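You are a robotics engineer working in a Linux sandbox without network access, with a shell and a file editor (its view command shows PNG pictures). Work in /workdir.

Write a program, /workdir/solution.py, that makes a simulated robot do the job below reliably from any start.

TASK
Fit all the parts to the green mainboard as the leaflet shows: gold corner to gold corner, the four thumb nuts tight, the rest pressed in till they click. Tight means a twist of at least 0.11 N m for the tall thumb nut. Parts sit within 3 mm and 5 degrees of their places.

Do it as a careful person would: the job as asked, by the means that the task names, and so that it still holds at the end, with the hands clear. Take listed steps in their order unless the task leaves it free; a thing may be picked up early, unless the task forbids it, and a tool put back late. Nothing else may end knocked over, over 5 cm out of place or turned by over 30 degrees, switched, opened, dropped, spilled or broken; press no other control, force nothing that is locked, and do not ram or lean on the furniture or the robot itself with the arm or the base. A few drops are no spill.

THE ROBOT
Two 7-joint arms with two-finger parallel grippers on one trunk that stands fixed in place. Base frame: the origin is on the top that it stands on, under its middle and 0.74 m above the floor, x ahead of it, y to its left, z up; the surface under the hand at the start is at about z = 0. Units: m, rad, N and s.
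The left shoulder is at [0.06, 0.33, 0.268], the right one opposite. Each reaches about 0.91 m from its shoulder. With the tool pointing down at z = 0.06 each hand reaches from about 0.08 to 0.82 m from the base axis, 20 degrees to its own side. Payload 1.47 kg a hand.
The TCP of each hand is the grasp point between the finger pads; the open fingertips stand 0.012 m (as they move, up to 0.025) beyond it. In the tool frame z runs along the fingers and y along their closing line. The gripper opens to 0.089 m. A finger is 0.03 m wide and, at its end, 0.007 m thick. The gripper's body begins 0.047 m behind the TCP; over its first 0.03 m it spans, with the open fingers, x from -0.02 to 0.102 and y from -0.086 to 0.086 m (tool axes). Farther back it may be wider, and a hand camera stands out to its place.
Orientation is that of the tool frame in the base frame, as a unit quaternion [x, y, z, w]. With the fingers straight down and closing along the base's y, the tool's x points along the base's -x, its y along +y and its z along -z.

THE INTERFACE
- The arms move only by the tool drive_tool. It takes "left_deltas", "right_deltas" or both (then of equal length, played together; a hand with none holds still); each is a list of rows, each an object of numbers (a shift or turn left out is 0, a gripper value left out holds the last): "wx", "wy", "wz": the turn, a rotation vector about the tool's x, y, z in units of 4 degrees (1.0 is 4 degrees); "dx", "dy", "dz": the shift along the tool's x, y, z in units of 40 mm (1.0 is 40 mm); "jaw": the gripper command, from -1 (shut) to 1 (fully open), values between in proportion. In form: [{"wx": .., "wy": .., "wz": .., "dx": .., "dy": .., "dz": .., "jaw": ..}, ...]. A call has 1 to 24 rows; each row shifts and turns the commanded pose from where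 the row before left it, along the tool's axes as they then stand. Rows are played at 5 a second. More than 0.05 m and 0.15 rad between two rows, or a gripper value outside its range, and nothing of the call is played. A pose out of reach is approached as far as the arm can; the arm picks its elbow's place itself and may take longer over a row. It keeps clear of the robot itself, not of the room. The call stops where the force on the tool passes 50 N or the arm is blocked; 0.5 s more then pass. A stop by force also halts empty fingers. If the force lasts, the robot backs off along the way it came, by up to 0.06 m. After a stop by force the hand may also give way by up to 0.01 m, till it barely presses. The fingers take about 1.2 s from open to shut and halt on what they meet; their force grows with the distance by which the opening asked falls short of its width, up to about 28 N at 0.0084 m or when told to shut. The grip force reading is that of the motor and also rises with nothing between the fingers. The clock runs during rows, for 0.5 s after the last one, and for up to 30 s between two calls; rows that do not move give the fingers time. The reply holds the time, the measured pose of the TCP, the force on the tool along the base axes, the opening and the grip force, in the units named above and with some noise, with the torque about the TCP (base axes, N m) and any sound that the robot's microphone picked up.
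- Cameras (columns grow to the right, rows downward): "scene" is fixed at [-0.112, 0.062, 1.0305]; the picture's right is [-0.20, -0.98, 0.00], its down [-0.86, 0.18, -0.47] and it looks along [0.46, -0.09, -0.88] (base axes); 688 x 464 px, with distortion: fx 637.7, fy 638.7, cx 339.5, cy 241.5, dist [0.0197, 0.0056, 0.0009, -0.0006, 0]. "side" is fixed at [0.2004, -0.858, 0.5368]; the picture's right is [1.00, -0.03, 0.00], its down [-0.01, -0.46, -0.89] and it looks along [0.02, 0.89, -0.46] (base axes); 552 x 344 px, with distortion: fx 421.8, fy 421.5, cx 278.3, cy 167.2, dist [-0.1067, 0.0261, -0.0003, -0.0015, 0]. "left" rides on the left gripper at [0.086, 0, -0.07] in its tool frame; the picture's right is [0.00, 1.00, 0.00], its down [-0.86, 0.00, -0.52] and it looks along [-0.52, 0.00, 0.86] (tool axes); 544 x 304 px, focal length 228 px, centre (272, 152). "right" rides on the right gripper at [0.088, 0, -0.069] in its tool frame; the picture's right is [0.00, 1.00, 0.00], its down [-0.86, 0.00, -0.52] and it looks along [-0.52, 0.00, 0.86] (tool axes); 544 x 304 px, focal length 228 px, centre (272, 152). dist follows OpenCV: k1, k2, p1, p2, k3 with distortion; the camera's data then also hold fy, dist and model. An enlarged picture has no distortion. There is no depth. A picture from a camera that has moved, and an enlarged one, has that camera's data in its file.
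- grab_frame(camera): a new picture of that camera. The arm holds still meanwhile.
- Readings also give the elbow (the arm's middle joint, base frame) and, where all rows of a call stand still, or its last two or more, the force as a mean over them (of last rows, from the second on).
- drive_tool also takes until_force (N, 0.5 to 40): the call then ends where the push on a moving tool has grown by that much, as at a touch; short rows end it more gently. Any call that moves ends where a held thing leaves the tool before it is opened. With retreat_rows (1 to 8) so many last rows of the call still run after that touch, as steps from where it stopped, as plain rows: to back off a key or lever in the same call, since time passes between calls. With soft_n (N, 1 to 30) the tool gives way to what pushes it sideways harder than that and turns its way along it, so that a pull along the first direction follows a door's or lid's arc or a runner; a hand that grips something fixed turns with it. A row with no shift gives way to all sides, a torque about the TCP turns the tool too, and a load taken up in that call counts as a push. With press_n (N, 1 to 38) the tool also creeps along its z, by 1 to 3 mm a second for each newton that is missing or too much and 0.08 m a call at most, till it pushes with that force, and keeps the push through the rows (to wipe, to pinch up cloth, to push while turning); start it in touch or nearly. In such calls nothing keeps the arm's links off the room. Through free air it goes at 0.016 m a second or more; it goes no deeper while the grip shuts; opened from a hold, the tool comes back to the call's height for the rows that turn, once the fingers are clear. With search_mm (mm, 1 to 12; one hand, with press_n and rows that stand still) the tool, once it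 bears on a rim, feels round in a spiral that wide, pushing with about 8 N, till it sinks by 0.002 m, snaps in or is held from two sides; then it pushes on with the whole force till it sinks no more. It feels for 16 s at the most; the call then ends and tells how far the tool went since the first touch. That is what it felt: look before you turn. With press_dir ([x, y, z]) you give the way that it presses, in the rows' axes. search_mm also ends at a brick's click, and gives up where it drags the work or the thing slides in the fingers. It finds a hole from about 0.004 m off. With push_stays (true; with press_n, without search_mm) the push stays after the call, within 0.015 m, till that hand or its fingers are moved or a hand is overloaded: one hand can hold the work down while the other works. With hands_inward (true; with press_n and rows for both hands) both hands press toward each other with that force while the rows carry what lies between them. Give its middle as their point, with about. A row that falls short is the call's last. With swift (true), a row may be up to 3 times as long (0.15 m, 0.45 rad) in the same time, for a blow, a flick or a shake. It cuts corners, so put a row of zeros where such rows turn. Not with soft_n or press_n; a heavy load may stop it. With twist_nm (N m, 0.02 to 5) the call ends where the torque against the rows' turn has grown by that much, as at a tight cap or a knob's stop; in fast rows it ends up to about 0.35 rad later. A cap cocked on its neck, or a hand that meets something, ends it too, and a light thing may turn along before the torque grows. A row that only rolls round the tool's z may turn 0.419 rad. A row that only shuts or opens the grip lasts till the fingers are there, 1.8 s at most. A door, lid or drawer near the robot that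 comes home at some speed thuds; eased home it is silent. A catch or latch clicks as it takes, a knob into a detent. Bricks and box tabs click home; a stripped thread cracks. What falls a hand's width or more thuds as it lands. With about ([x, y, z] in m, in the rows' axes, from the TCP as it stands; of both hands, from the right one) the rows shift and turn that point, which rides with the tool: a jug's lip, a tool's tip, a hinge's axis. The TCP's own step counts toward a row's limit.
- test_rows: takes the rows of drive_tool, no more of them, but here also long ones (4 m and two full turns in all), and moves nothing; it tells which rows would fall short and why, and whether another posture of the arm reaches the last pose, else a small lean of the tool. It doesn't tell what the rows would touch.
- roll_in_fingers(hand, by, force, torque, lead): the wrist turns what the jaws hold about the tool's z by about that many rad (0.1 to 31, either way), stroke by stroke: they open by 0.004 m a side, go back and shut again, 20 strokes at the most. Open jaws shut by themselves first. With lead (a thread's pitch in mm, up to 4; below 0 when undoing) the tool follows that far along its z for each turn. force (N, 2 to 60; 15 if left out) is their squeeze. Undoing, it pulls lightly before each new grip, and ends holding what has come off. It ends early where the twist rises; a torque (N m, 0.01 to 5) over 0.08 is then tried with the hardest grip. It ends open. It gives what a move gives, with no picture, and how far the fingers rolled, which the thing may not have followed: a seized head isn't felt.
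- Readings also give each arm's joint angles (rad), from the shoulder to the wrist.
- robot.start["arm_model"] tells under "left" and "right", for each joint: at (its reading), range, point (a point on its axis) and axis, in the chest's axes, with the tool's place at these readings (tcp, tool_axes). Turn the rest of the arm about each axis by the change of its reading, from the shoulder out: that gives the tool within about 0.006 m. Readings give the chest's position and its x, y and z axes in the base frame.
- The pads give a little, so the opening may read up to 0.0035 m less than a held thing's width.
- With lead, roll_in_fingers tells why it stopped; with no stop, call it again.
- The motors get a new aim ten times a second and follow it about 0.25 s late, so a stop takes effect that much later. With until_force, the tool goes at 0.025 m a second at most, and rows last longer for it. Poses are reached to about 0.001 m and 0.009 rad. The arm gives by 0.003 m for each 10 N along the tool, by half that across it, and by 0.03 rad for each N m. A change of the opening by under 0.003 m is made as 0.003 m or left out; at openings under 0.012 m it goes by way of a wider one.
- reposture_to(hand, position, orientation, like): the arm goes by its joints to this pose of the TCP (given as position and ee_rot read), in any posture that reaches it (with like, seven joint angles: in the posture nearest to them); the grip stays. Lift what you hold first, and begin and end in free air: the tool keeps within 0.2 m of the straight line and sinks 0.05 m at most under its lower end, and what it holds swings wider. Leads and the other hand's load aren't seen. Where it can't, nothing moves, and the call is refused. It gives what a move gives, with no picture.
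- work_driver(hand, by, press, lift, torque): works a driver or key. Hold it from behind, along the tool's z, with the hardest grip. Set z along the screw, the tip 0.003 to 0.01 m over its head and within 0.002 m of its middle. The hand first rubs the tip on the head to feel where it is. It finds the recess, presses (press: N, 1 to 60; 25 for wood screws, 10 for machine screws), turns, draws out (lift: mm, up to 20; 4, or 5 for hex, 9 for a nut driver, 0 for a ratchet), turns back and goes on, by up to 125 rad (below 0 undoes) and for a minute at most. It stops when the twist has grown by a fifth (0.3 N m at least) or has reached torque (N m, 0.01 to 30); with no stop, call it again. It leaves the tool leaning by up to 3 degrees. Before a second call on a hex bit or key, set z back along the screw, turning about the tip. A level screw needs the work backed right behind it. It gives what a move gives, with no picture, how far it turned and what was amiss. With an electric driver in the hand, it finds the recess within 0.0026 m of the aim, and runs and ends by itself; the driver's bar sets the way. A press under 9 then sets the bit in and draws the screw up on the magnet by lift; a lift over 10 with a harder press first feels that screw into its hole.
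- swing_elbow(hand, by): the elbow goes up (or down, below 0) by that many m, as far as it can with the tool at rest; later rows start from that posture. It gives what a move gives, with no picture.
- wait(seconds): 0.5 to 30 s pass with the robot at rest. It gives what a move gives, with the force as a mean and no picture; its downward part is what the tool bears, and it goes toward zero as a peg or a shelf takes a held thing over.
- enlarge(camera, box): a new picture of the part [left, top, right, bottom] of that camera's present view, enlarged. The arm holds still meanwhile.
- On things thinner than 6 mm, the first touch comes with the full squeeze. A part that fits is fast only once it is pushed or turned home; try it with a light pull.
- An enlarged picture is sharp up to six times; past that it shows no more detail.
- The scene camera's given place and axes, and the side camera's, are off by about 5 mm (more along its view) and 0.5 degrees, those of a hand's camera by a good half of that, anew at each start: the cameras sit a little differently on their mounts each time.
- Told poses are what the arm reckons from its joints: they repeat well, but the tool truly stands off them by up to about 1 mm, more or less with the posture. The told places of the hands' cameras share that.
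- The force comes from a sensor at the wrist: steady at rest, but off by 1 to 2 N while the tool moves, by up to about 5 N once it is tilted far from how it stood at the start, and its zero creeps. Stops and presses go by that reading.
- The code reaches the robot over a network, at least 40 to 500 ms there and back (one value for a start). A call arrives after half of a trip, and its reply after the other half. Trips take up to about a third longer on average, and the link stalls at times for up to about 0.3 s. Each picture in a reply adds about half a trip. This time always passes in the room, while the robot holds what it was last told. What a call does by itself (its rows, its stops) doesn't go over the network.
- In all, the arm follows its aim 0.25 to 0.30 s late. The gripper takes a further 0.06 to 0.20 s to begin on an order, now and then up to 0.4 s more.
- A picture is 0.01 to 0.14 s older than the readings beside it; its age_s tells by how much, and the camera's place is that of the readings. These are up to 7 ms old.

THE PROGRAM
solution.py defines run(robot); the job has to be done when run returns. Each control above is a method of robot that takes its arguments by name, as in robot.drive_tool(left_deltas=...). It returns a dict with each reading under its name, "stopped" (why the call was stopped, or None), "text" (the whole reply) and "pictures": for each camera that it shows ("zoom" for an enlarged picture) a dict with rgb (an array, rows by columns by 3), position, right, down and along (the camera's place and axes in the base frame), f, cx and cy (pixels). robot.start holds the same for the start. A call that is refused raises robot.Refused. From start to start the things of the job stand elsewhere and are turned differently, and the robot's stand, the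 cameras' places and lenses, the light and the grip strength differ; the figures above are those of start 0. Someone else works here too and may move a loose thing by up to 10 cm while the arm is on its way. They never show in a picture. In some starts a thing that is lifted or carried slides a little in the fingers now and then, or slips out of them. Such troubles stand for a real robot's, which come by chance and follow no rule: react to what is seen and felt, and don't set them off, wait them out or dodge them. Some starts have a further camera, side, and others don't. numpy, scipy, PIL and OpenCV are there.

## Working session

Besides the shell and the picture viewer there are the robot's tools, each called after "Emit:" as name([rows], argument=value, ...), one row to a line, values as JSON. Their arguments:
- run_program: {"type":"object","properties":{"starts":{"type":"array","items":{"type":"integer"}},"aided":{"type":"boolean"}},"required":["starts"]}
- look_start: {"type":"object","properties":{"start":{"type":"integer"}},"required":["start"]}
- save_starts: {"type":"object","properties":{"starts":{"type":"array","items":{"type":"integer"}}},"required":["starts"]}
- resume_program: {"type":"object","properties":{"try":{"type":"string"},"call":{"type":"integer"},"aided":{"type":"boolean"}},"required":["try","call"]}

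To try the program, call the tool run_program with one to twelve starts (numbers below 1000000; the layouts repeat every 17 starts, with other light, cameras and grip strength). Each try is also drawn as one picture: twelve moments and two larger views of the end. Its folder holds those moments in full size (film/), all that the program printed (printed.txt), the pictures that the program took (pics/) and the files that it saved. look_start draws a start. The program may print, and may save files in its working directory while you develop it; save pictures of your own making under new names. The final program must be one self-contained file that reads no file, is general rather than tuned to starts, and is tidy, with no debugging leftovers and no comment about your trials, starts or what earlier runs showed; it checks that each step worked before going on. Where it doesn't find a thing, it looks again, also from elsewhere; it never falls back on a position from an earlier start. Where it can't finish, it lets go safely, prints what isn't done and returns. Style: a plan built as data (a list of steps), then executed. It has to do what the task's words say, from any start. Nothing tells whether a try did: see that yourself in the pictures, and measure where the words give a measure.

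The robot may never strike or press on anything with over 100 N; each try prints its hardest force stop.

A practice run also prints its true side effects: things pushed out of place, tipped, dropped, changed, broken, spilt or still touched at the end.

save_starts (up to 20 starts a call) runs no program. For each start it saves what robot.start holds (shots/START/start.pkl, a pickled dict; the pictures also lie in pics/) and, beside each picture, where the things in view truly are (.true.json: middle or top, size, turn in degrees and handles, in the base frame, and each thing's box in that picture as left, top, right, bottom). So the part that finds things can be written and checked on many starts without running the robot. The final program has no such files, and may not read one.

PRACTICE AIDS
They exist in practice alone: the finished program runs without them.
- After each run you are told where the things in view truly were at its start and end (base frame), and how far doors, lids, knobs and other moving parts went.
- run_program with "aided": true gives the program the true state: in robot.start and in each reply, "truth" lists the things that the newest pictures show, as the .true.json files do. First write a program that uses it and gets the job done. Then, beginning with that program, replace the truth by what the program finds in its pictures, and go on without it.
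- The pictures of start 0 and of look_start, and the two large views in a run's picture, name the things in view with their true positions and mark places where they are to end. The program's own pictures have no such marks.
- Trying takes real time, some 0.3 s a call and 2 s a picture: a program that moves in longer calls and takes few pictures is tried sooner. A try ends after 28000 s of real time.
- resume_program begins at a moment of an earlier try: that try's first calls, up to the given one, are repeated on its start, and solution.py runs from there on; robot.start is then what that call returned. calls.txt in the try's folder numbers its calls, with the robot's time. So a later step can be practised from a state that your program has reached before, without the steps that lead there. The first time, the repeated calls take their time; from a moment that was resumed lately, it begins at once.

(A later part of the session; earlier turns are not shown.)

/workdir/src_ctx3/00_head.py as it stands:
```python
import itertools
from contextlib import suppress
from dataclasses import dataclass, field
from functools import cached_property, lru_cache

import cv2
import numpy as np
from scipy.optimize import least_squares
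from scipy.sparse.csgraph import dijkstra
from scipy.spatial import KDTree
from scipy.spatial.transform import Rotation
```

```bash
cd /workdir; cat src/00_head.py src/10_geometry.py src/20_arm.py
```

```text
import heapq
import itertools
from contextlib import suppress
from dataclasses import dataclass, replace
from functools import cached_property, lru_cache, partial
from types import SimpleNamespace

import cv2
import numpy as np
from scipy.optimize import least_squares
from scipy.sparse.csgraph import dijkstra
from scipy.spatial import KDTree
from scipy.spatial.transform import Rotation
# ---------------------------------------------------------------------------
# Geometry. Lengths are in mm throughout; poses are 4 x 4 matrices.
# ---------------------------------------------------------------------------

X, Y, Z = np.eye(3)


def pose(R=None, p=(0, 0, 0)):
    T = np.eye(4)
    if R is not None:
        T[:3, :3] = R
    T[:3, 3] = p
    return T


def shift(x=0.0, y=0.0, z=0.0):
    return pose(None, (x, y, z))


def rotation(axis, degrees):
    return Rotation.from_rotvec(np.radians(degrees) * np.asarray(axis, float)).as_matrix()


def turn(axis, degrees):
    return pose(rotation(axis, degrees))


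def inverse(T):
    return pose(T[:3, :3].T, -T[:3, :3].T @ T[:3, 3])


def apply(T, points):
    return np.asarray(points, float) @ T[:3, :3].T + T[:3, 3]


def step_pose(v):
    """The pose of a shift v[:3] and a rotation vector v[3:]."""
    return pose(Rotation.from_rotvec(v[3:6]).as_matrix(), v[:3])


def rotvec(R):
    return Rotation.from_matrix(R).as_rotvec()


def angle_between(A, B):
    return np.degrees(np.linalg.norm(rotvec(A[:3, :3].T @ B[:3, :3])))


def distance(A, B):
    return np.linalg.norm(A[:3, 3] - B[:3, 3])


def dot(a, b):
    return np.einsum("...i,...i", a, b)


def length(v):
    return np.sqrt(dot(v, v))


def unit(v):
    v = np.asarray(v, float)
    return v / (length(v)[..., None] + 1e-12)


def bounds_of(points, margin):
    columns = np.ascontiguousarray(points.reshape(-1, 3).T)
    return columns.min(1) - margin, columns.max(1) + margin


def shuffled(values):
    return np.random.default_rng(0).permutation(values)


def box(x0, x1, y0, y1, z0, z1, colour=""):
    return (x0, x1, y0, y1, z0, z1, colour, False)


def block(x, y, wide, deep, z0, z1, colour=""):
    return box(x - wide / 2, x + wide / 2, y - deep / 2, y + deep / 2, z0, z1, colour)


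def rod(x, y, diameter, z0, z1, colour=""):
    return block(x, y, diameter, diameter, z0, z1, colour)[:-1] + (True,)


def frame(x, y, wide, deep, wall, z0, z1, colour):
    """Four walls round an opening."""
    a, b = (wide - wall) / 2, (deep - wall) / 2
    return ([block(x + s * a, y, wall, deep, z0, z1, colour) for s in (-1, 1)]
            + [block(x, y + s * b, wide, wall, z0, z1, colour) for s in (-1, 1)])


class Shape:
    """A union of boxes and upright rods, with sample points along its edges."""

    def __init__(self, solids, step=2.0):
        self.solids = list(solids)
        bounds = np.array([s[:6] for s in solids], float).reshape(-1, 3, 2)
        self.mid = bounds.mean(2)
        self.half = (bounds[:, :, 1] - bounds[:, :, 0]) / 2
        self.colour = np.array([s[6] for s in solids])
        self.round = np.array([s[7] for s in solids])
        self.low, self.high = bounds[:, :, 0].min(0), bounds[:, :, 1].max(0)
        self.centre, self.extent = (self.low + self.high) / 2, self.high - self.low
        self.radius = length(self.extent) / 2
        self.step = step

    def distances(self, points, which=slice(None)):
        """Signed distance of each point from each solid."""
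        x, y, z = (np.abs(points[..., i, None] - self.mid[which, i]) for i in range(3))
        is_round = self.round[which]
        if is_round.any():
            x, y = np.where(is_round, np.sqrt(x * x + y * y), x), np.where(is_round, -1e3, y)
        x, y, z = (d - half for d, half in zip((x, y, z), self.half[which].T))
        outside = np.sqrt(sum(np.maximum(d, 0) ** 2 for d in (x, y, z)))
        return outside + np.minimum(np.maximum(np.maximum(x, y), z), 0)

    def distance(self, points):
        return self.distances(points).min(-1)

    def hides(self, points, eye):
        """Whether the shape stands between each point and the eye."""
        if not len(points):
            return np.zeros(0, bool)
        middle = points.mean(0)
        sight, towards = eye - middle, self.mid - middle
        aside = towards - np.clip(towards @ sight / (sight @ sight), 0, 1)[:, None] * sight
        k = length(aside) < length(self.half) + length(points - middle).max()
        if not k.any():
            return np.zeros(len(points), bool)
        half, is_round = self.half[k], self.round[k]
        o = points[:, None] - self.mid[k]
        d = (eye - points + 1e-9)[:, None]
        enter, leave = np.zeros(o.shape[:2]), np.ones(o.shape[:2])
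        for i in range(3):
            a, b = (-half[:, i] - o[..., i]) / d[..., i], (half[:, i] - o[..., i]) / d[..., i]
            enter, leave = np.maximum(enter, np.minimum(a, b)), np.minimum(leave, np.maximum(a, b))
        if is_round.any():
            o, d = o[:, is_round, :2], d[..., :2]
            dd, od = dot(d, d), dot(o, d)
            root = np.sqrt(np.maximum(od ** 2 - dd * (dot(o, o) - half[is_round, 0] ** 2), 0))
            enter[:, is_round] = np.maximum(enter[:, is_round], (-od - root) / dd)
            leave[:, is_round] = np.minimum(leave[:, is_round], (-od + root) / dd)
        return (leave > enter).any(1)

    def _along(self, extent):
        n = max(1, int(round(extent / self.step)))
        return (np.arange(n) + 0.5) / n * 2 - 1

    @cached_property
    def edges(self):
        """Points on the edges in random order, with both face normals and a way out.

        Where like edges crowd together, as on fins, they are sampled more thinly.
        """
        rows = []
        for k, half in enumerate(self.half):
            if self.round[k]:
                a = np.pi * self._along(max(2 * np.pi * half[0], 10 * self.step))
                rows += [(k, r + s * Z, r, s * Z) for s in (-1, 1)
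                         for r in np.outer(np.cos(a), X) + np.outer(np.sin(a), Y)]
                continue
            for i, (t, m, n) in enumerate(((X, Y, Z), (Y, Z, X), (Z, X, Y))):
                if 2 * half[i] > 0.45 * self.step:
                    rows += [(k, u * t + a * m + b * n, a * m, b * n) for a in (-1, 1)
                             for b in (-1, 1) for u in self._along(2 * half[i])]
        k, u, m, n = (np.array(column) for column in zip(*rows))
        points = self.mid[k] + self.half[k] * u
        alike = self.colour[k][:, None] == self.colour
        beside = [self.distances(points + 0.12 * s * (m - n)) < 0 for s in (1, -1)]
        buried = self.distance(points + 0.12 * (m + n)) < 0
        filled = [b.any(1) for b in beside]
        seam = ((beside[0] | beside[1]) & alike).any(1) & (filled[0] ^ filled[1]) & ~buried
        keep = np.flatnonzero(~seam & ~(buried & filled[0] & filled[1]))
        lines = np.c_[points, 99 * np.abs(np.cross(m, n)), 99 * (m + n)][keep]
        crowd = KDTree(lines).query_ball_point(lines, 9, return_length=True) * self.step / 18
        keep = shuffled(keep[shuffled(len(keep)) * crowd < 1.3 * len(keep)])
        out = np.where(buried[:, None], np.where(filled[0][:, None], n - m, m - n), m + n)
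        return points[keep], np.cross(m, n)[keep], out[keep], m[keep], n[keep]

    def outline(self, eye, most):
        """About that many edge points seen from eye, with their directions and weights."""
        points, tangent, out, m, n = (column[:2 * most] for column in self.edges)
        sight = unit(eye - points)
        facing = np.minimum(dot(m, sight), dot(n, sight))
        columns = [(points, tangent, out, np.where(facing < 0, 1.0, np.minimum(3 * facing, 0.6)))]
        for j in np.flatnonzero(self.round & (self.half[:, 2] > 0.3)):
            v = (eye - self.mid[j])[:2]
            spread = np.arccos(min(1.0, self.half[j, 0] / (np.hypot(*v) + 1e-9)))
            heights = self._along(2 * self.half[j, 2] * len(points) / len(self.edges[0]))
            a = np.repeat(np.arctan2(v[1], v[0]) + np.array([-spread, spread]), len(heights))
            r = np.stack([np.cos(a), np.sin(a), 0 * a], 1)
            up = np.outer(np.r_[heights, heights], Z)
            columns.append((self.mid[j] + self.half[j] * (r + up), 0 * r + Z, r, np.ones(len(r))))
        points, tangent, out, weight = (np.concatenate(column) for column in zip(*columns))
        seen = ~self.hides(points + 0.06 * out, eye)
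        return points[seen], tangent[seen], weight[seen]

    def bulk(self, eye):
        """How large the shape looks from eye, as a weight of about 1."""
        faces = np.prod(self.extent) / self.extent
        return (faces @ np.abs(unit(eye - self.centre)) / np.linalg.norm(faces)) ** 0.3

    def patches(self, eye, most):
        """Up to that many surface points seen from eye, with their colours and weights."""
        points, colours, normals = (column[:4 * most] for column in self.skin)
        facing = dot(normals, unit(eye - points))
        seen = np.flatnonzero(facing > 0.15)
        seen = seen[~self.hides(points[seen] + 0.05 * normals[seen], eye)][:most]
        return points[seen], colours[seen], facing[seen]

    @cached_property
    def skin(self):
        """Points on the surface with their colours and normals, the rare colours early."""
        rows = []
        for k, (mid, half) in enumerate(zip(self.mid, self.half)):
            ticks = [h * self._along(2 * h) for h in half]
            for i, axis in enumerate((X, Y, Z)):
                for s in (-1, 1):
                    face = ticks[:i] + [[s * half[i]]] + ticks[i + 1:]
                    p = np.stack(np.meshgrid(*face), -1).reshape(-1, 3)
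                    normal = np.tile(s * axis, (len(p), 1))
                    if self.round[k]:
                        p[:, :2] = unit(p[:, :2]) * np.abs(p[:, :2]).max(1, keepdims=True)
                        normal = normal if i == 2 else unit(p * [1, 1, 0])
                    rows.append((mid + p, np.full(len(p), k), normal))
        points, k, normals = (np.concatenate(column) for column in zip(*rows))
        colours = self.colour[k]
        outer = np.flatnonzero((self.nearness(points + 0.03 * normals, 1) > 0) & (colours != ""))
        _, group, counts = np.unique(colours[outer], return_inverse=True, return_counts=True)
        outer = outer[np.argsort(shuffled(len(outer)) * np.sqrt(counts[group]))]
        return points[outer], colours[outer], normals[outer]

    @cached_property
    def wire(self):
        """Points along the edges of all solids, corners included."""
        points = []
        for mid, half, is_round in zip(self.mid, self.half, self.round):
            step = max(3.0, min(half.min() / 2, half.max() / 8, 15))
            ticks = [np.linspace(-h, h, 1 + int(np.ceil(2 * h / step))) for h in half]
            if is_round:
                a = np.linspace(0, 2 * np.pi, 12, endpoint=False)
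                points += [mid + np.stack([half[0] * np.cos(a), half[0] * np.sin(a), 0 * a + z], 1)
                           for z in ticks[2]]
                continue
            for i in range(3):
                lines = [t if j == i else t[[0, -1]] for j, t in enumerate(ticks)]
                points.append(mid + np.stack(np.meshgrid(*lines), -1).reshape(-1, 3))
        return np.unique(np.concatenate(points).round(2), axis=0)

    @cached_property
    def balls(self):
        """Rows of centre and radius: spheres that cover the shape."""
        rows = []
        for mid, half in zip(self.mid, self.half):
            n = np.ceil(half / max(17, half.min()) - 1e-6).astype(int)
            cells = np.meshgrid(*[((np.arange(k) + 0.5) / k * 2 - 1) * h for k, h in zip(n, half)])
            rows += [(*(mid + c), 0.9 * np.linalg.norm(half / n))
                     for c in np.stack(cells, -1).reshape(-1, 3)]
        return np.array(rows)

    def nearness(self, points, enough):
        """Each point's distance from the shape, told only up to enough."""
        result = np.array(np.broadcast_to(enough, points.shape[:-1]), float)
        x, y, z = (np.abs(points[..., i] - self.centre[i]) - self.extent[i] / 2 for i in range(3))
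        near = (x < result) & (y < result) & (z < result)
        if near.any():
            p, best = points[near], result[near]
            low, high = bounds_of(p, best.max())
            which = np.flatnonzero(((self.mid + self.half > low)
                                    & (self.mid - self.half < high)).all(1))
            for chunk in np.array_split(which, 1 + len(which) * len(p) // 100000):
                if len(chunk):
                    best = np.minimum(best, self.distances(p, chunk).min(-1))
            result[near] = best
        return result


def gap(shape, T, things, enough=3.0):
    """The distance of the shape at T from the nearest of the posed shapes, up to enough."""
    for other, P in things:
        M = inverse(P) @ T
        if (length(apply(M, shape.centre) - other.centre) < shape.radius + other.radius + enough
                and other.distance(apply(M, shape.balls[:, :3])).min() < shape.balls[:, 3].max() + 5 + enough):
            enough = min(other.nearness(apply(M, shape.wire), enough).min(),
                         shape.nearness(apply(inverse(M), other.wire), enough).min())
    return enough


def nearness(points, things, enough):
    """Each point's distance from the nearest of the posed shapes, up to enough."""
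    result = np.array(np.broadcast_to(enough, points.shape[:-1]), float)
    low, high = bounds_of(points, np.max(enough))
    for shape, T in things:
        centre = apply(T, shape.centre)
        if length(centre - np.clip(centre, low, high)) < shape.radius:
            result = shape.nearness(apply(inverse(T), points), result)
    return result


def best_first(options):
    """Pursue the options, always the cheapest so far.

    An option yields ever higher bounds on its cost, and at last a result that has a cost.
    So does this.
    """
    heap = [(0.0, n, option) for n, option in enumerate(options)]
    while heap:
        cost, n, option = heapq.heappop(heap)
        if hasattr(option, "cost"):
            yield option
            return
        yield cost
        outcome = next(option, np.inf)
        if hasattr(outcome, "cost"):
            heapq.heappush(heap, (outcome.cost, n, outcome))
        elif outcome < np.inf:
            heapq.heappush(heap, (max(cost, outcome), n, option))


def choose(options, limit=16.0):
    """The cheapest result that the options lead to, or None."""
    for outcome in best_first(options):
        if hasattr(outcome, "cost"):
            return outcome
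        if outcome > limit:
            break
    return None
# ---------------------------------------------------------------------------
# The arms and grippers
# ---------------------------------------------------------------------------

SIDES = ("left", "right")
SHOULDER = {"left": np.array([60.0, 330, 268]), "right": np.array([60.0, -330, 268])}
JOINT_SIGN = {"left": np.array([-1.0, 1, -1, -1, -1, 1, -1]),
              "right": np.array([1.0, 1, 1, -1, 1, 1, 1])}
JOINT_ZERO = np.array([0, 0, 0, np.pi, 0, 0, 0])
JOINT_LOW = np.array([-3.054, -2.024, -3.054, -0.052, -3.054, -1.658, -3.054])
JOINT_HIGH = np.array([3.054, 2.059, 3.054, 3.159, 3.054, 3.106, 3.054])
LINKS = ((0, 0, 0), (0, -1, 0), (0, 1, 293), (52.5, 1, 0), (77.5, 1, 342.5), (0, 1, 0),
         (76, -1, 246.8))
TWISTS = {k: turn(X, 90 * k) for k in (-1, 0, 1)}

# Spheres round the right arm: link, centre in that link's frame, radius. The left is its mirror image.
ARM_BALLS = np.array([
    (1, 0, 0, 0, 68), (1, 0, 0, 68, 60), (1, 0, -80, 60, 62), (2, 0, 0, -145, 60),
    (2, 5, 0, -72, 62), (3, 0, 0, -25, 58), (3, 0, 0, 60, 58), (3, 35, -55, 70, 58),
    (3, 70, -110, 35, 58), (3, 77, -170, 0, 52), (4, 0, 42, -118, 50), (4, 0, 66, -50, 52),
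    (5, 0, 0, 38, 50), (5, 0, 0, -38, 50), (5, 76, 5, 0, 54), (5, 76, 60, 0, 46)], float)
BALL_LINKS, BALL_RADII = ARM_BALLS[:, 0].astype(int), ARM_BALLS[:, 4]
BALL_CENTRES = {"right": ARM_BALLS[:, 1:4],
                "left": ARM_BALLS[:, 1:4] * np.where(BALL_LINKS[:, None] % 2, [1, 1, -1], [1, -1, 1])}
UPPER_ARM, FOREARM, WRIST = slice(0, 5), slice(3, None), slice(12, None)

# The robot's standing parts: the post on its swivel, and the two columns.
TRUNK = Shape(
    [rod(0, 0, 98, 0, 40), block(0, 0, 76, 76, 40, 92), box(-120, 69, -26, 26, 90, 118),
     box(-160, 20, -22, 22, 118, 700)]
    + [rod(60, y, diameter, 0, top) for y in (-330, 330)
       for diameter, top in ((128, 14), (106, 190))])

# The hand camera in the tool's frame, as its maker gives it.
LENS = pose(np.array([[0, 1, 0], [-0.8566, 0, -0.516], [-0.516, 0, 0.8566]]).T, (87, 0, -70))
FULL_OPENING = 89.0
PAD_HALF = 16.0


def tip(width):
    """How far the fingertips stand beyond the TCP at this opening."""
    return np.sqrt(55 ** 2 - (width / 2 - 9) ** 2) - 30


@lru_cache(None)
def _fingers(width):
    w, t = width / 2, tip(width)
    finger = [(PAD_HALF, w, w + 7, t - 41, t), (8, w + 7, w + 13.5, t - 56, t - 8),
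              (14, w + 6, w + 30, t - 66, t - 43), (14, w + 20, w + 50, t - 82, t - 56)]
    return Shape([box(-x, x, *sorted((s * y0, s * y1)), z0, z1)
                  for x, y0, y1, z0, z1 in finger for s in (-1, 1)])


@lru_cache(None)
def _gripper(width):
    return Shape(_fingers(width).solids + [
        box(-27, 27, -51, 51, -75, -46), box(-36, 36, -51, 51, -150, -75),
        box(-56, -33, -17, 17, -120, -80), box(75, 108, -15, 15, -98, -65),
        box(35, 85, -7, 7, -128, -92), rod(0, 0, 78, -190, -150)])


def fingers(width):
    """The shape of the two fingers in the tool's frame."""
    return _fingers(round(float(np.clip(width, 0, FULL_OPENING)) * 2) / 2)


def gripper(width):
    """The whole gripper's shape in the tool's frame."""
    return _gripper(round(float(np.clip(width, 0, FULL_OPENING)) * 2) / 2)


def link_poses(side, joints):
    """The frames of the seven links; the last is the tool's."""
    angles = np.asarray(joints) * JOINT_SIGN[side] + JOINT_ZERO
    T, frames = pose(None, SHOULDER[side]), []
    for i, (a, twist, d) in enumerate(LINKS):
        M = np.zeros(angles.shape[:-1] + (4, 4))
        M[..., 0, 0] = M[..., 1, 1] = np.cos(angles[..., i])
        M[..., 1, 0] = np.sin(angles[..., i])
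        M[..., 0, 1] = -M[..., 1, 0]
        M[..., 2:, 2:] = [[1, d], [0, 1]]
        T = T @ TWISTS[twist] @ shift(a) @ M
        frames.append(T)
    return np.stack(frames, -3)


def postures(side, T, count=180, margin=0.1):
    """Sets of joint angles that bring the tool to T, sampled over the last joint."""
    R = T[:3, :3]
    (_, _, upper), (a3, _, _), (a4, _, fore), _, (a6, _, tool) = LINKS[2:]
    c7 = np.linspace(JOINT_LOW[6] + margin, JOINT_HIGH[6] - margin, count)
    s, c = np.sin(c7)[:, None], np.cos(c7)[:, None]
    x6, z6 = c * R[:, 0] - s * R[:, 1], -s * R[:, 0] - c * R[:, 1]
    v = T[:3, 3] - tool * R[:, 2] - a6 * x6 - SHOULDER[side]
    l1, l2 = np.hypot(upper, a3), np.hypot(a4, fore)
    found = []
    with np.errstate(invalid="ignore"):
        c4 = (np.arctan2(a3 * fore + upper * a4, a3 * a4 - upper * fore)
              - np.arccos((dot(v, v) - l1 ** 2 - l2 ** 2) / (2 * l1 * l2)))
        s4, k4 = np.sin(c4)[:, None], np.cos(c4)[:, None]
        across, along = a4 + a3 * k4 + upper * s4, fore + a3 * s4 - upper * k4
        flat = v - dot(v, z6)[:, None] * z6
        share = along / np.linalg.norm(flat, axis=1, keepdims=True)
        for wrist in (1, -1):
            z5 = share * unit(flat) + wrist * np.sqrt(1 - share ** 2) * np.cross(z6, unit(flat))
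            x4 = (v - along * z5) / across
            z4 = np.cross(z5, x4)
            x3, z3 = k4 * x4 + s4 * z5, s4 * x4 - k4 * z5
            c5 = np.arctan2(dot(z6, x4), -dot(z6, z4))
            x5 = np.cos(c5)[:, None] * x4 + np.sin(c5)[:, None] * z4
            c6 = np.arctan2(dot(x6, z5), dot(x6, x5))
            for g in (1, -1):
                found.append(np.stack([
                    np.arctan2(g * z3[:, 1], g * z3[:, 0]), g * np.arccos(z3[:, 2]),
                    np.arctan2(g * np.cross(z3, x3)[:, 2], -g * x3[:, 2]), c4, c5, c6, c7], 1))
        q = (np.vstack(found) - JOINT_ZERO) * JOINT_SIGN[side]
        return q[((q > JOINT_LOW + margin) & (q < JOINT_HIGH - margin)).all(1)]


def strain(joints):
    """How awkward each posture is: near a limit, twisted, stretched or with the wrist straight."""
    room = np.minimum(joints - JOINT_LOW, JOINT_HIGH - joints)
    q = np.moveaxis(joints, -1, 0)
    return (4 * (np.maximum(0.55 - room, 0) ** 2).sum(-1) + 0.25 * q[2] ** 2 + 0.06 * q[4] ** 2
            + 0.02 * q[6] ** 2 + 2.5 * np.clip(0.45 - q[5], 0, 1) + 1.5 * np.maximum(0.9 - q[3], 0)
            + np.maximum(np.abs(q[1]) - 0.7, 0) + np.maximum(np.abs(q[0]) - 1.9, 0))
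```

```bash
cd /workdir; cat src/30_vision.py src/40_models.py
```

```text
# ---------------------------------------------------------------------------
# Pictures, and fitting solid models to them
# ---------------------------------------------------------------------------

# For each colour: its hue and the tolerance on that, then its range of saturation and of brightness.
COLOURS = {
    "red": (357, 16, 0.42, 1.1, 0.06, 1.1), "orange": (24, 9, 0.45, 1.1, 0.20, 1.1),
    "copper": (21, 16, 0.22, 1.1, 0.08, 1.1), "gold": (40, 14, 0.26, 1.1, 0.13, 1.1),
    "yellow": (49, 9, 0.42, 1.1, 0.20, 1.1), "green": (135, 35, 0.20, 1.1, 0.06, 1.1),
    "blue": (218, 16, 0.46, 1.1, 0.06, 1.1), "purple": (263, 20, 0.31, 1.1, 0.12, 1.1),
    "white": (0, 360, -0.1, 0.22, 0.34, 1.1), "metal": (0, 360, -0.1, 0.24, 0.16, 1.1),
    "black": (0, 360, -0.1, 1.1, -0.1, 0.29)}
SQUARE = np.ones((3, 3), np.uint8)


def likeness(hsv, colour):
    """How well each pixel agrees with the named colour, from 0 to 1."""
    hue, tolerance, dull, vivid, dark, bright = COLOURS[colour]
    h, s, v = np.moveaxis(hsv, -1, 0)
    margins = ((tolerance - np.abs((h - hue + 180) % 360 - 180)) / 8, (s - dull) / 0.12,
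               (vivid - s) / 0.12, (v - dark) / 0.1, (bright - v) / 0.1)
    return np.clip(0.5 + np.minimum.reduce(margins), 0, 1)


def slopes(rgb, blur):
    """The colour gradients of a picture, scaled so that its grain stays under about 1."""
    tone = cv2.GaussianBlur((rgb.astype(np.float32) / 255) ** 0.75, (0, 0), blur)
    gx, gy = cv2.Sobel(tone, -1, 1, 0), cv2.Sobel(tone, -1, 0, 1)
    size = np.sqrt(dot(gx[::3, ::3], gx[::3, ::3]) + dot(gy[::3, ::3], gy[::3, ::3]))
    grain = 2.2 * np.percentile(np.r_[size[size > 0], 0], 30) + 0.012
    return gx / grain, gy / grain


def sample(image, pixels):
    pixels = pixels.astype(np.float32)
    return cv2.remap(image, pixels[..., 0], pixels[..., 1], cv2.INTER_LINEAR)


def hidden(points, eye, things):
    """Whether any of the posed shapes stands between each point and the eye."""
    result, middle = np.zeros(len(points), bool), points.mean(0)
    if things:
        sight = eye - middle
        towards = np.array([T[:3, :3] @ shape.centre + T[:3, 3] for shape, T in things]) - middle
        aside = towards - np.clip(towards @ sight / (sight @ sight), 0, 1)[:, None] * sight
        for (shape, T), room in zip(things, length(aside) - length(points - middle).max()):
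            if room < shape.radius:
                result |= shape.hides((points - T[:3, 3]) @ T[:3, :3], (eye - T[:3, 3]) @ T[:3, :3])
    return result


class View:
    """A picture without distortion; T is its camera's pose (x right, y down, z ahead)."""

    def __init__(self, rgb, T, f, cx, cy):
        self.rgb, self.T, self.f, self.c = np.ascontiguousarray(rgb), T, f, np.array([cx, cy])
        self.size = np.array(rgb.shape[1::-1])
        self.screens = []

    @property
    def eye(self):
        return self.T[:3, 3]

    @cached_property
    def slopes(self):
        return slopes(self.rgb, 1.1)

    @cached_property
    def hsv(self):
        return cv2.cvtColor(cv2.GaussianBlur(self.rgb.astype(np.float32) / 255, (0, 0), 1.0),
                            cv2.COLOR_RGB2HSV)

    def project(self, points):
        q = (points - self.eye) @ self.T[:3, :3]
        return self.c + self.f * q[..., :2] / np.maximum(q[..., 2:], 1.0)

    def cast(self, points, z):
        """Where the lines of sight through the points meet the level z."""
        rays = points - self.eye
        return self.eye + rays * ((z - self.eye[2]) / rays[..., 2:])

    def scale(self, point):
        """Pixels for each mm at that point."""
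        return self.f / max((point - self.eye) @ self.T[:3, 2], 1.0)

    def shows(self, points, others=()):
        """Whether each point is in the picture, and not behind a gripper or one of the others."""
        uv = self.project(points)
        seen = ((uv > 3) & (uv < self.size - 4)).all(-1)
        if seen.any():
            lifted = (points + 1.5 * unit(self.eye - points))[seen]
            seen[seen] = ~hidden(lifted, self.eye, (*self.screens, *others))
        return seen

    def looks(self, points, colour):
        """How well the picture agrees with the colour at each point."""
        columns, rows = np.clip(self.project(points), 0, self.size - 1).round().astype(int).T
        return likeness(self.hsv[rows, columns], colour)

    def edge_strength(self, pixels, normals):
        """How strong an edge with these normals is at these pixels (n by m by 2)."""
        gx, gy = (sample(g, pixels) for g in self.slopes)
        nx, ny = normals.astype(np.float32).T[:, :, None, None]
        across, along = gx * nx + gy * ny, gy * nx - gx * ny
        return length(across) - 1.2 * length(along)


class Tracing:
    """The edges of a shape that a picture should show, and where it does show edges."""

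    def __init__(self, view, shape, T, others, most):
        local, tangent, weight = shape.outline(apply(inverse(T), view.eye), most)
        points = apply(T, local)
        self.view, self.scale = view, view.scale(apply(T, shape.centre))
        along = view.project(apply(T, local + tangent)) - view.project(points)
        weight = weight * np.minimum(length(along) / self.scale, 1)
        keep = view.shows(points, others) & (weight > 0.1)
        self.local, self.tangent, self.weight = local[keep], tangent[keep], weight[keep]
        self.whole = weight.sum() + 1e-9

    def match(self, T, reach):
        """For each point the best edge within reach: its offset, quality and plane of sight."""
        view, sigma = self.view, max(reach * self.scale, 1.5)
        if not len(self.local):
            return np.zeros(0), np.zeros(0), np.zeros((0, 3))
        uv = view.project(apply(T, self.local))
        along = unit(view.project(apply(T, self.local + self.tangent)) - uv)
        normal = along[:, ::-1] * [-1, 1]
        stride = max(1.0, sigma / 6)
        n = int(np.ceil(2.2 * sigma / stride))
        steps = np.arange(-n, n + 1) * stride
        line = uv[:, None] + steps[:, None] * normal[:, None]
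        g = sum(view.edge_strength(line + s * along[:, None], normal) for s in (-1.5, 1.5)) / 2
        inner = g[:, 1:-1]
        peak = (inner >= g[:, :-2]) & (inner > g[:, 2:]) & (inner > 0.7)
        worth = peak * np.sqrt(np.clip(inner, 0, 30)) * np.exp(-0.5 * (steps[1:-1] / sigma) ** 2)
        rows, best = np.arange(len(g)), worth.argmax(1) + 1
        a, b, c = g[rows, best - 1], g[rows, best], g[rows, best + 1]
        between = np.clip(0.5 * (a - c) / np.minimum(a - 2 * b + c, -1e-6), -0.5, 0.5)
        offset = steps[best] + stride * between
        quality = peak[rows, best - 1] * np.clip((b - 0.4) / 2.0, 0, 1)
        planes = unit(np.c_[view.f * normal, dot(view.c - uv, normal) - offset])
        return offset, quality, planes @ view.T[:3, :3].T

    def agreement(self, T):
        """The weighted number of points that lie on an edge."""
        offset, quality, _ = self.match(T, 0.5)
        near = np.exp(-0.5 * (offset / max(0.5 * self.scale, 1.1)) ** 2)
        return (self.weight * quality * near).sum()


def fit(shape, T, views, spread, reaches=(2.0, 1.2, 0.7, 0.4), others=(), pivot=None, most=260):
    """Move the shape from T till its edges lie on those of the pictures.

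    Spread is how far it is likely to be off, in mm and degrees, along the pivot's axes.
    """
    pivot = pose(None, apply(T, shape.centre)) if pivot is None else pivot
    from_pivot, axes = inverse(pivot) @ T, pivot[:3, :3]
    stiffness = 1 / (np.asarray(spread) * np.repeat([1, np.pi / 180], 3)) ** 2
    v, traced = np.zeros(6), np.full(6, np.inf)
    for reach in reaches:
        if np.abs((v - traced) * np.repeat([1, 50], 3)).max() > 3:
            tracings, traced = [Tracing(view, shape, T, others, most) for view in views], v
        matches = [tracing.match(T, reach) for tracing in tracings]
        for _ in range(2):
            H, g = np.diag(stiffness), stiffness * v
            for t, (_, quality, planes) in zip(tracings, matches):
                points = apply(T, t.local)
                miss = dot(points - t.view.eye, planes)
                J = np.c_[planes @ axes, np.cross(points - apply(pivot, v[:3]), planes) @ axes]
                noise = max(0.2, 0.5 / t.scale)
                w = 40 * t.weight * quality / t.whole / noise ** 2 / (1 + (2 * miss / reach) ** 2)
                H, g = H + (J.T * w) @ J, g + (J.T * w) @ miss
            v = v - np.linalg.solve(H, g)
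            T = pivot @ step_pose(v) @ from_pivot
    return T


def judge(shape, T, views, others=()):
    """How well the pictures bear out the shape at T: by edges, by colours, and the share seen."""
    edges, colours, seen = np.zeros(2), np.zeros(2), 0.0
    for view in views:
        tracing = Tracing(view, shape, T, others, 300)
        edges += tracing.agreement(T), tracing.weight.sum()
        seen += tracing.weight.sum() / tracing.whole / len(views)
        points, names, weight = shape.patches(apply(inverse(T), view.eye), 150)
        points = apply(T, points)
        weight = weight * view.shows(points, others)
        for name in set(names):
            k = names == name
            colours += weight[k] @ view.looks(points[k], name), weight[k].sum()
    return edges[0] / (edges[1] + 1), colours[0] / (colours[1] + 0.5), seen


def merit(shape, T, views, others=()):
    """The judgement as one number: 0 for nothing there, 1 for a perfect match.

    A pose that would explain only a small patch of the pictures counts for less.
    """
    edges, colours, seen = judge(shape, T, views, others)
    bulk = np.mean([shape.bulk(apply(inverse(T), view.eye)) for view in views])
    return edges * np.sqrt(colours) * min(1.0, seen / 0.6) * bulk


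class Chart:
    """A picture redrawn on a level square, for trying a shape at all its cells at once."""

    def __init__(self, view, centre, half, pitch):
        self.view, self.centre, self.pitch = view, np.asarray(centre, float), pitch
        self.middle = int(half / pitch)
        x, y = np.meshgrid(*[np.arange(-self.middle, self.middle + 1) * pitch] * 2)
        grid = self.centre + np.stack([x, y, 0 * x], -1)
        blur = 0.4 * pitch * view.scale(self.centre) + 0.1
        rgb = sample(cv2.GaussianBlur(view.rgb, (0, 0), blur), view.project(grid))
        self.hsv = cv2.cvtColor(rgb.astype(np.float32) / 255, cv2.COLOR_RGB2HSV)
        gx, gy = slopes(rgb, 0.6)
        xx, xy, yy = dot(gx, gx), dot(gx, gy), dot(gy, gy)
        size = np.sqrt(xx + yy)
        self.angle = np.arctan2(2 * xy, xx - yy) / 2
        self.strength = np.clip((size - 1) / 4, 0, 1) * (size > 0.8 * cv2.dilate(size, SQUARE))
        self.ground = view.cast(grid[::2, ::2], 0)
        self.shown = np.ones(self.ground.shape[:2], bool)
        self.cover([])

    def cover(self, things):
        """Leave out what these things hide."""
        self.shown &= self.view.shows(self.ground, things)
        self.open = cv2.erode(cv2.resize(self.shown.astype(np.uint8), self.angle.shape), SQUARE)
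        self.layers = {}
        return self

    def cells(self, points):
        flat = self.view.cast(points, self.centre[2]) - self.centre
        return np.round(np.clip(flat[:, :2] / self.pitch, -9999, 9999)).astype(np.int32)

    def layer(self, key):
        """The evidence at each cell for a colour, or for an edge in one of eight directions."""
        if key not in self.layers:
            if key in COLOURS:
                layer = np.where(self.open, likeness(self.hsv, key), 0.2) - 0.5
            else:
                along = np.maximum(np.cos(2 * self.angle - key * np.pi / 4), 0) ** 2
                along = (along * self.strength * self.open).astype(np.float32)
                wide = cv2.dilate(along, SQUARE)
                layer = 0.3 * along + 0.7 * wide - 0.5 * cv2.blur(wide, (11, 11))
            self.layers[key] = layer.astype(np.float32)
        return self.layers[key]

    def total(self, cells, keys, weights):
        """For each cell, the weighted sum of the keyed layers at these offsets from it."""
        n = len(self.open)
        result = np.zeros((n, n), np.float32)
        weights = weights / (weights.sum() + 1e-9)
        for (x, y), key, w in zip(cells.tolist(), keys.tolist(), weights.tolist()):
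            if max(abs(x), abs(y)) < n:
                to = result[max(-y, 0):n - max(y, 0), max(-x, 0):n - max(x, 0)]
                layer = self.layer(key)[max(y, 0):n + min(y, 0), max(x, 0):n + min(x, 0)]
                cv2.scaleAdd(layer, w, to, to)
        return result

    def places(self, shape, T, count=1, detail=70):
        """Slide the shape over the level from T; the scores and poses of its best places."""
        eye, level = apply(inverse(T), self.view.eye), self.centre[2]
        local, tangent, weight = shape.outline(eye, detail)
        a, b = (self.view.cast(apply(T, p), level) for p in (local, local + tangent))
        across = np.round(np.arctan2((b - a)[:, 0], (a - b)[:, 1]) * 8 / np.pi).astype(int) % 8
        weight = weight * np.minimum(length(b - a), 1)
        score = self.total(self.cells(a), across, weight)
        points, names, weight = shape.patches(eye, detail // 2)
        score += 0.5 * self.total(self.cells(apply(T, points)), names, weight)
        score *= shape.bulk(eye)
        depth = (apply(T, shape.centre) - self.view.eye)[2] / (level - self.view.eye[2])
        found = []
        for _ in range(count):
            _, best, _, cell = cv2.minMaxLoc(score)
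            found.append((best, shift(*(np.array(cell) - self.middle) * self.pitch * depth) @ T))
            cv2.circle(score, cell, int(0.3 * shape.radius / self.pitch), -1, -1)
        return found

    def search(self, shape, poses, count=1, detail=70):
        """The best places for all of the poses, the best first."""
        return sorted((place for T in poses for place in self.places(shape, T, count, detail)),
                      key=lambda place: -place[0])
# ---------------------------------------------------------------------------
# The things. In the board's frame x runs to the right, y away from the reader
# of its print and z up from the bench. A part's origin is the middle of its foot.
# ---------------------------------------------------------------------------

PCB_TOP = 28.0
CORNERS = [(i, j) for i in (-1, 1) for j in (-1, 1)]
CPU_AT = np.array([31.0, -40.0])
STUDS = [CPU_AT + (34 * i, 29 * j) for i, j in CORNERS]
MEMORY_SLOTS = [(x, -38.0) for x in (-33, -57, -81, -105)]


def socket(x, y, wide, deep, top, colour, wall=1.3):
    return frame(x, y, wide, deep, wall, PCB_TOP, top, colour)


def cpu_guides():
    x, y = CPU_AT
    return [block(x + i * a, y + j * b, wide, deep, PCB_TOP, 35.1,
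                  "gold" if i == j == -1 else "black") for i, j in CORNERS
            for a, b, wide, deep in ((17.25, 21.5, 10.7, 2.2), (21.5, 17.25, 2.2, 10.7))]


def fins(count, wide, deep, thickness, z0, z1, colour):
    ends = (wide - thickness) / 2
    return [block(x, 0, thickness, deep, z0, z1, colour) for x in np.linspace(-ends, ends, count)]


BOARD = Shape(
    [box(-120.5, 123.5, -110, 110, 26.4, PCB_TOP, "green"),
     block(*CPU_AT, 31, 31, PCB_TOP, 32.2, "gold"), rod(9.5, 58, 20, PCB_TOP, 32.6, "metal"),
     box(83, 109, 92.8, 102, PCB_TOP, 38.4, "black"),
     box(103.4, 124.5, -74, -40, PCB_TOP, 41.5, "blue")]
    + [box(103.4, 124.5, y0, y1, PCB_TOP, top, "metal")
       for y0, y1, top in ((-17.2, 2, 55), (-38.3, -22.3, 44.5), (-96, -80, 55))]
    + socket(-100, 94, 15.2, 7.9, 35.7, "white") + socket(-100, 56, 21.5, 8.3, 35.7, "orange")
    + socket(5, 94, 17.2, 9.7, 38.7, "yellow") + socket(51, 97, 18.4, 9.3, 35.7, "purple")
    + socket(75, 64, 40.7, 7.9, 36.4, "black") + socket(37, 27, 90.7, 8, 36.5, "blue")
    + socket(-51, 66, 44.3, 34.3, 33.3, "black") + socket(31, -98, 62.2, 16.5, 33.3, "black")
    + [block(*at, 7.6, 139.8, PCB_TOP, 34.9, "black") for at in MEMORY_SLOTS] + cpu_guides()
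    + [rod(*at, d, z0, z1, "metal") for at in STUDS
       for d, z0, z1 in ((8, PCB_TOP, 39.75), (5, 39.75, 53.35))]
    + [block(85.1, y, 8.3, 8.3, PCB_TOP, 34.8, "black") for y in range(-78, 0, 12)]
    + [rod(95.9, y, 6, PCB_TOP, 35.6, "metal") for y in range(-78, 0, 12)], step=4)

# The mat that carries the board, with its tray and the parts' holders.
MAT = Shape([box(-316, 324, -125, 125, 0, 10)])
TRAY = Shape([box(-127, 130, -119, 119, 10, 26)])
PEDESTAL = Shape([block(-289.9, -79.7, 22, 22, 10, 22)])
HOLDERS = Shape(
    PEDESTAL.solids + [block(1.5 + 135 * i, 108 * j, 7, 36, 10, 24) for i, j in CORNERS]
    + [block(1.5 + 119 * i, 123.5 * j, 26, 5, 10, 24) for i, j in CORNERS]
    + [block(x, y, wide, deep, 10, top) for x, y, wide, deep, top in (
        (172.3, 85.4, 29, 16, 18.6), (217.3, 85.4, 26, 17, 18.8), (260.4, 85.4, 24.5, 17.2, 21.6),
        (302.1, 85.4, 23, 15.8, 18.3), (-243.4, 50, 104, 21, 19), (-233.4, 95.9, 54, 21, 19),
        (196, -24.7, 49, 9, 17), (196, -84.1, 49, 9, 17))]
    + [block(-163 - 28 * k, -48, 12.5, 140, 10, 17.7) for k in range(4)]
    + [rod(x, y, 4.6, 10, 19.7) for x in (263.6, 307.6) for y in (-34.4, -84.4)])

# The room that the things beside the mat take up: a box of rags, a glove and another job.
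NEIGHBOURS = Shape(
    [box(342, 540, 3, 272, 0, 97), box(365, 515, 30, 245, 0, 140), box(-500, -338, -90, 70, 0, 45),
     box(540, 1200, 20, 350, 0, 400), box(520, 1200, -300, 20, 0, 130)])

LEAFLET = Shape([box(-210, 210, 0, 3, 0, 297, "white")], step=12)
LEAFLET_LEAN = turn(X, -29)

# The room that is kept clear of as long as the leaflet, the parts or the bench are not yet seen.
LEAFLET_ROOM = Shape([box(-320, 330, y, 420, 0, top) for y, top in ((135, 90), (185, 180), (235, 270))])
PARTS_ROOM = Shape([box(-400, 400, -200, 200, 0, 60)])
UNSEEN = Shape([box(140, 900, -900, 900, 0, 150), box(460, 900, -900, 900, 0, 300)])


@dataclass(eq=False)
class Kind:
    """A kind of part.

    Each grip is a solid and the axis along which the jaws span it. Each rest is a direction
    of the part that can point up as it lies. Mouth is the height at which it meets its socket.
    Symmetry is the number of ways round that it fits, or 0 for any. Guises is the number of
    ways round that look alike but for its last solid, a coloured mark.
    """
    name: str
    colour: str
    solids: list
    grips: list
    rests: list
    mouth: float
    symmetry: int = 2
    bulk: list = None
    mass: float = 0.02
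    guises: int = 1

    @cached_property
    def shape(self):
        """As the cameras see it."""
        size = Shape(self.solids).radius
        return Shape(self.solids, step=float(np.clip(size / 16, 1.2, 3.5)))

    @cached_property
    def body(self):
        """As the fingers meet it."""
        return Shape(self.bulk or self.solids)

    @property
    def pitch(self):
        """The size of the cells in which to search for it."""
        return 1.2 if self.shape.radius < 35 else 2.0

    @lru_cache(None)
    def stances(self, leaning):
        """Poses in which it can rest on the level 0 over the origin, or also lean there."""
        lean = min(25, 800 / self.shape.radius)
        leans = [np.eye(3)] + [rotation(axis, lean) for axis in (X, -X, Y, -Y) if leaning]
        poses = []
        for up, R in itertools.product(unit(self.rests), leans):
            T = pose(R @ Rotation.align_vectors([Z], [up])[0].as_matrix()) @ shift(*-self.shape.centre)
            T[2, 3] -= apply(T, self.body.wire)[:, 2].min()
            ways = self.symmetry if abs(up[2]) > 0.99 else 1
            poses += [turn(Z, yaw) @ T for yaw in range(0, 360 // (ways or 4), 10 if ways else 45)]
        return np.array(poses)


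def module(name, colour, plug, wide, deep, height, mouth):
    case = block(0, 0, wide, deep, plug[2], height, colour)
    pins = block(0, 0, *plug[:2], 0, plug[2], "black")
    middle = 0.41 * plug[2] + 0.59 * height
    label = block(0, 0, 15.2, deep + 0.1, middle - 4.5, middle + 4.5)
    grips = [(case, 1), (case, 0), (block(0, 0, *plug[:2], 0, height), 2)]
    return Kind(name, colour, [pins, case, label], grips, [Z, Y, X], mouth, bulk=[pins, case])


def heat_sink(name, colour, count, wide, deep, height, mass):
    whole = block(0, 0, wide, deep, 0, height, colour)
    return Kind(name, colour, [block(0, 0, wide, deep, 0, 5.5, colour)]
                + fins(count, wide, deep, 1.6, 5.5, height, colour),
                [(whole, 1), (whole, 0), (whole, 2)], [Z, Y, -Z] + [X] * (wide < 50), 33.3,
                bulk=[whole], mass=mass)


PROCESSOR = Kind(
    "processor", "metal",
    [block(0, 0, 38, 38, 0, 1.5, "green"), block(0, 0, 32.4, 32.4, 1.5, 5, "metal"),
     box(-15.9, -10.9, -15.9, -10.9, 4.9, 5.06, "gold")],
    [(block(0, 0, 38, 38, 0, 5), axis) for axis in (0, 1)], [Z, -Z], 35.1, symmetry=1,
    bulk=[block(0, 0, 38, 38, 0, 5)], guises=4)
BLUE_SINK = heat_sink("blue heat sink", "blue", 11, 40, 30, 19, 0.03)
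NARROW_SINK = heat_sink("narrow heat sink", "metal", 16, 58, 12, 22, 0.03)
COPPER_SINK = Kind(
    "copper heat sink", "copper",
    [block(0, 0, 84, 76, 4, 7, "copper"), block(0, 0, 32, 32, 0, 4, "copper")]
    + fins(15, 50, 75, 1.2, 7, 29, "copper")
    + [rod(34 * i, 29 * j, 6.2, 6.95, 7.05) for i, j in CORNERS],
    [(block(0, 0, 50, 75, 7, 29), 0), (block(0, 0, 50, 75, 7, 29), 1)], [Z, -Z, Y], 49.4, mass=0.36,
    bulk=[block(0, 0, 84, 76, 4, 7), block(0, 0, 32, 32, 0, 4), block(0, 0, 50, 75, 7, 29)])
NUT = Kind(
    "thumb nut", "metal",
    [rod(0, 0, 10.6, 0, 2, "metal"), rod(0, 0, 9.1, 2, 27.5, "metal"),
     rod(0, 0, 19.6, 27.5, 42, "metal")],
    [(rod(0, 0, 20, 28, 42), 0), (rod(0, 0, 11, 0, 28), 0), (block(0, 0, 8, 8, 0, 42), 2)],
    [X + 0.16 * Z, Z, -Z], 53.35, symmetry=0, mass=0.03,
    bulk=[rod(0, 0, 20, 28, 42), rod(0, 0, 11, 0, 28)])
MEMORY = Kind(
    "memory stick", "red",
    [block(0, 0, 1.4, 133, 0, 31), block(0, 0, 6.6, 128.5, 6.8, 31.7, "red"),
     box(-3.35, 3.35, -51.5, 7.6, 12.3, 25), box(-3.36, 3.36, 38.3, 58.3, 19.2, 31.76, "white")],
    [(block(0, 0, 6.8, 128, 7, 32), 0), (block(0, 0, 1.4, 128, 0, 32), 2)], [Z, X, -X], 34.9,
    symmetry=1, guises=2, bulk=[block(0, 0, 1.4, 133, 0, 31), block(0, 0, 6.8, 128.5, 6.8, 32)])
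SECURITY = module("security module", "purple", (13, 4, 7), 18.7, 9.6, 31, 35.7)
KEY = module("licence key", "yellow", (12, 4.5, 10.5), 18, 9, 46, 38.7)
BOOT = module("boot module", "orange", (16, 3, 7), 25.8, 9, 39, 35.7)
BEEPER = Kind(
    "beeper", "white",
    [block(0, 0, 10, 2.6, 0, 7, "black"), rod(0, 0, 15.9, 7, 21.8, "white"),
     rod(0, 0, 2.7, 21.75, 21.85)],
    [(rod(0, 0, 16, 7, 22), 0), (block(0, 0, 10, 1.9, 0, 22), 2)], [Z, X, Y, X + Y, X - Y, -Z], 35.7)
GRAPHICS = Kind(
    "graphics card", "blue",
    [block(0, 0, 84.5, 1.6, 0, 7.5, "gold"), box(-61, 86.5, -0.8, 0.8, 7.5, 61.4, "black"),
     box(-58, 58.8, -6.5, 6.5, 9, 61.4, "black"), box(-45, 48.3, -7.5, 7.5, 53.7, 61.9, "blue"),
     box(72, 86.5, -2.5, 7.3, 15, 30.6, "metal"), box(72, 86.5, -2.5, 7.3, 37, 53.7, "metal"),
     box(86.5, 87.5, -3, 14.8, 7.5, 69.6, "metal"), box(87.5, 96.5, -3, 14.8, 68.6, 69.6, "metal")],
    [(box(-45, 48, -7.5, 7.5, 40, 62), 1), (box(-42, 42, -0.8, 0.8, 0, 62), 2)], [Z, Y, -Y], 36.5,
    symmetry=1, mass=0.15)
NETWORK = Kind(
    "network card", "green",
    [block(0, 0, 34.6, 1.6, 0, 7.5), box(-34, 48, -0.8, 0.8, 7.5, 51.4, "green"),
     box(-23.9, 8, -4.9, 4.9, 15.9, 49.2, "metal"), box(48, 49, -2.9, 15, 7.5, 59.5, "metal"),
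     box(49, 58, -2.9, 15, 58.5, 59.5, "metal")]
    + [box(12, 22.8, -3.6, 3.6, z, z + 13, "black") for z in (16.5, 34)]
    + [box(27, 48, -5, 5, z, z + 16, "metal") for z in (13.8, 32.6)],
    [(box(-24, 8, -5, 5, 16, 49), 1), (box(-17, 17, -0.8, 0.8, 0, 51.4), 2),
     (box(-34, -18, -0.8, 0.8, 7.5, 51.4), 2)], [Z, Y, -Y], 36.4, symmetry=1, mass=0.04)


# The kinds that are easiest to tell come first, so that they are not taken for the others.
KINDS = [COPPER_SINK, GRAPHICS, MEMORY, NETWORK, BLUE_SINK, KEY, BOOT, SECURITY, PROCESSOR, BEEPER,
         NARROW_SINK, NUT]


@dataclass(frozen=True)
class Step:
    """Fit one part of this kind at this seat on the board, and fasten it in this way.

    It is only laid in, pushed till it clicks, laid in and then pressed, or screwed down.
    """
    kind: Kind
    seat: tuple
    fastening: str


PLAN = [
    Step(PROCESSOR, (*CPU_AT, 31.2), "press"),
    Step(BLUE_SINK, (-51, 66, 29), "click"),
    Step(NARROW_SINK, (31, -98, 29), "click"),
    Step(COPPER_SINK, (*CPU_AT, 36.3), "lay"),
    *[Step(NUT, (*STUDS[k], 43.6), "screw") for k in (0, 3, 1, 2)],
    *[Step(MEMORY, (*at, 29), "click") for at in MEMORY_SLOTS],
    Step(SECURITY, (51, 97, 28.8), "click"),
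    Step(KEY, (5, 94, 28.8), "click"),
    Step(BEEPER, (-100, 94, 28.8), "click"),
    Step(BOOT, (-100, 56, 28.8), "click"),
    Step(GRAPHICS, (37, 27, 29), "click"),
    Step(NETWORK, (75, 64, 29), "click"),
]
```

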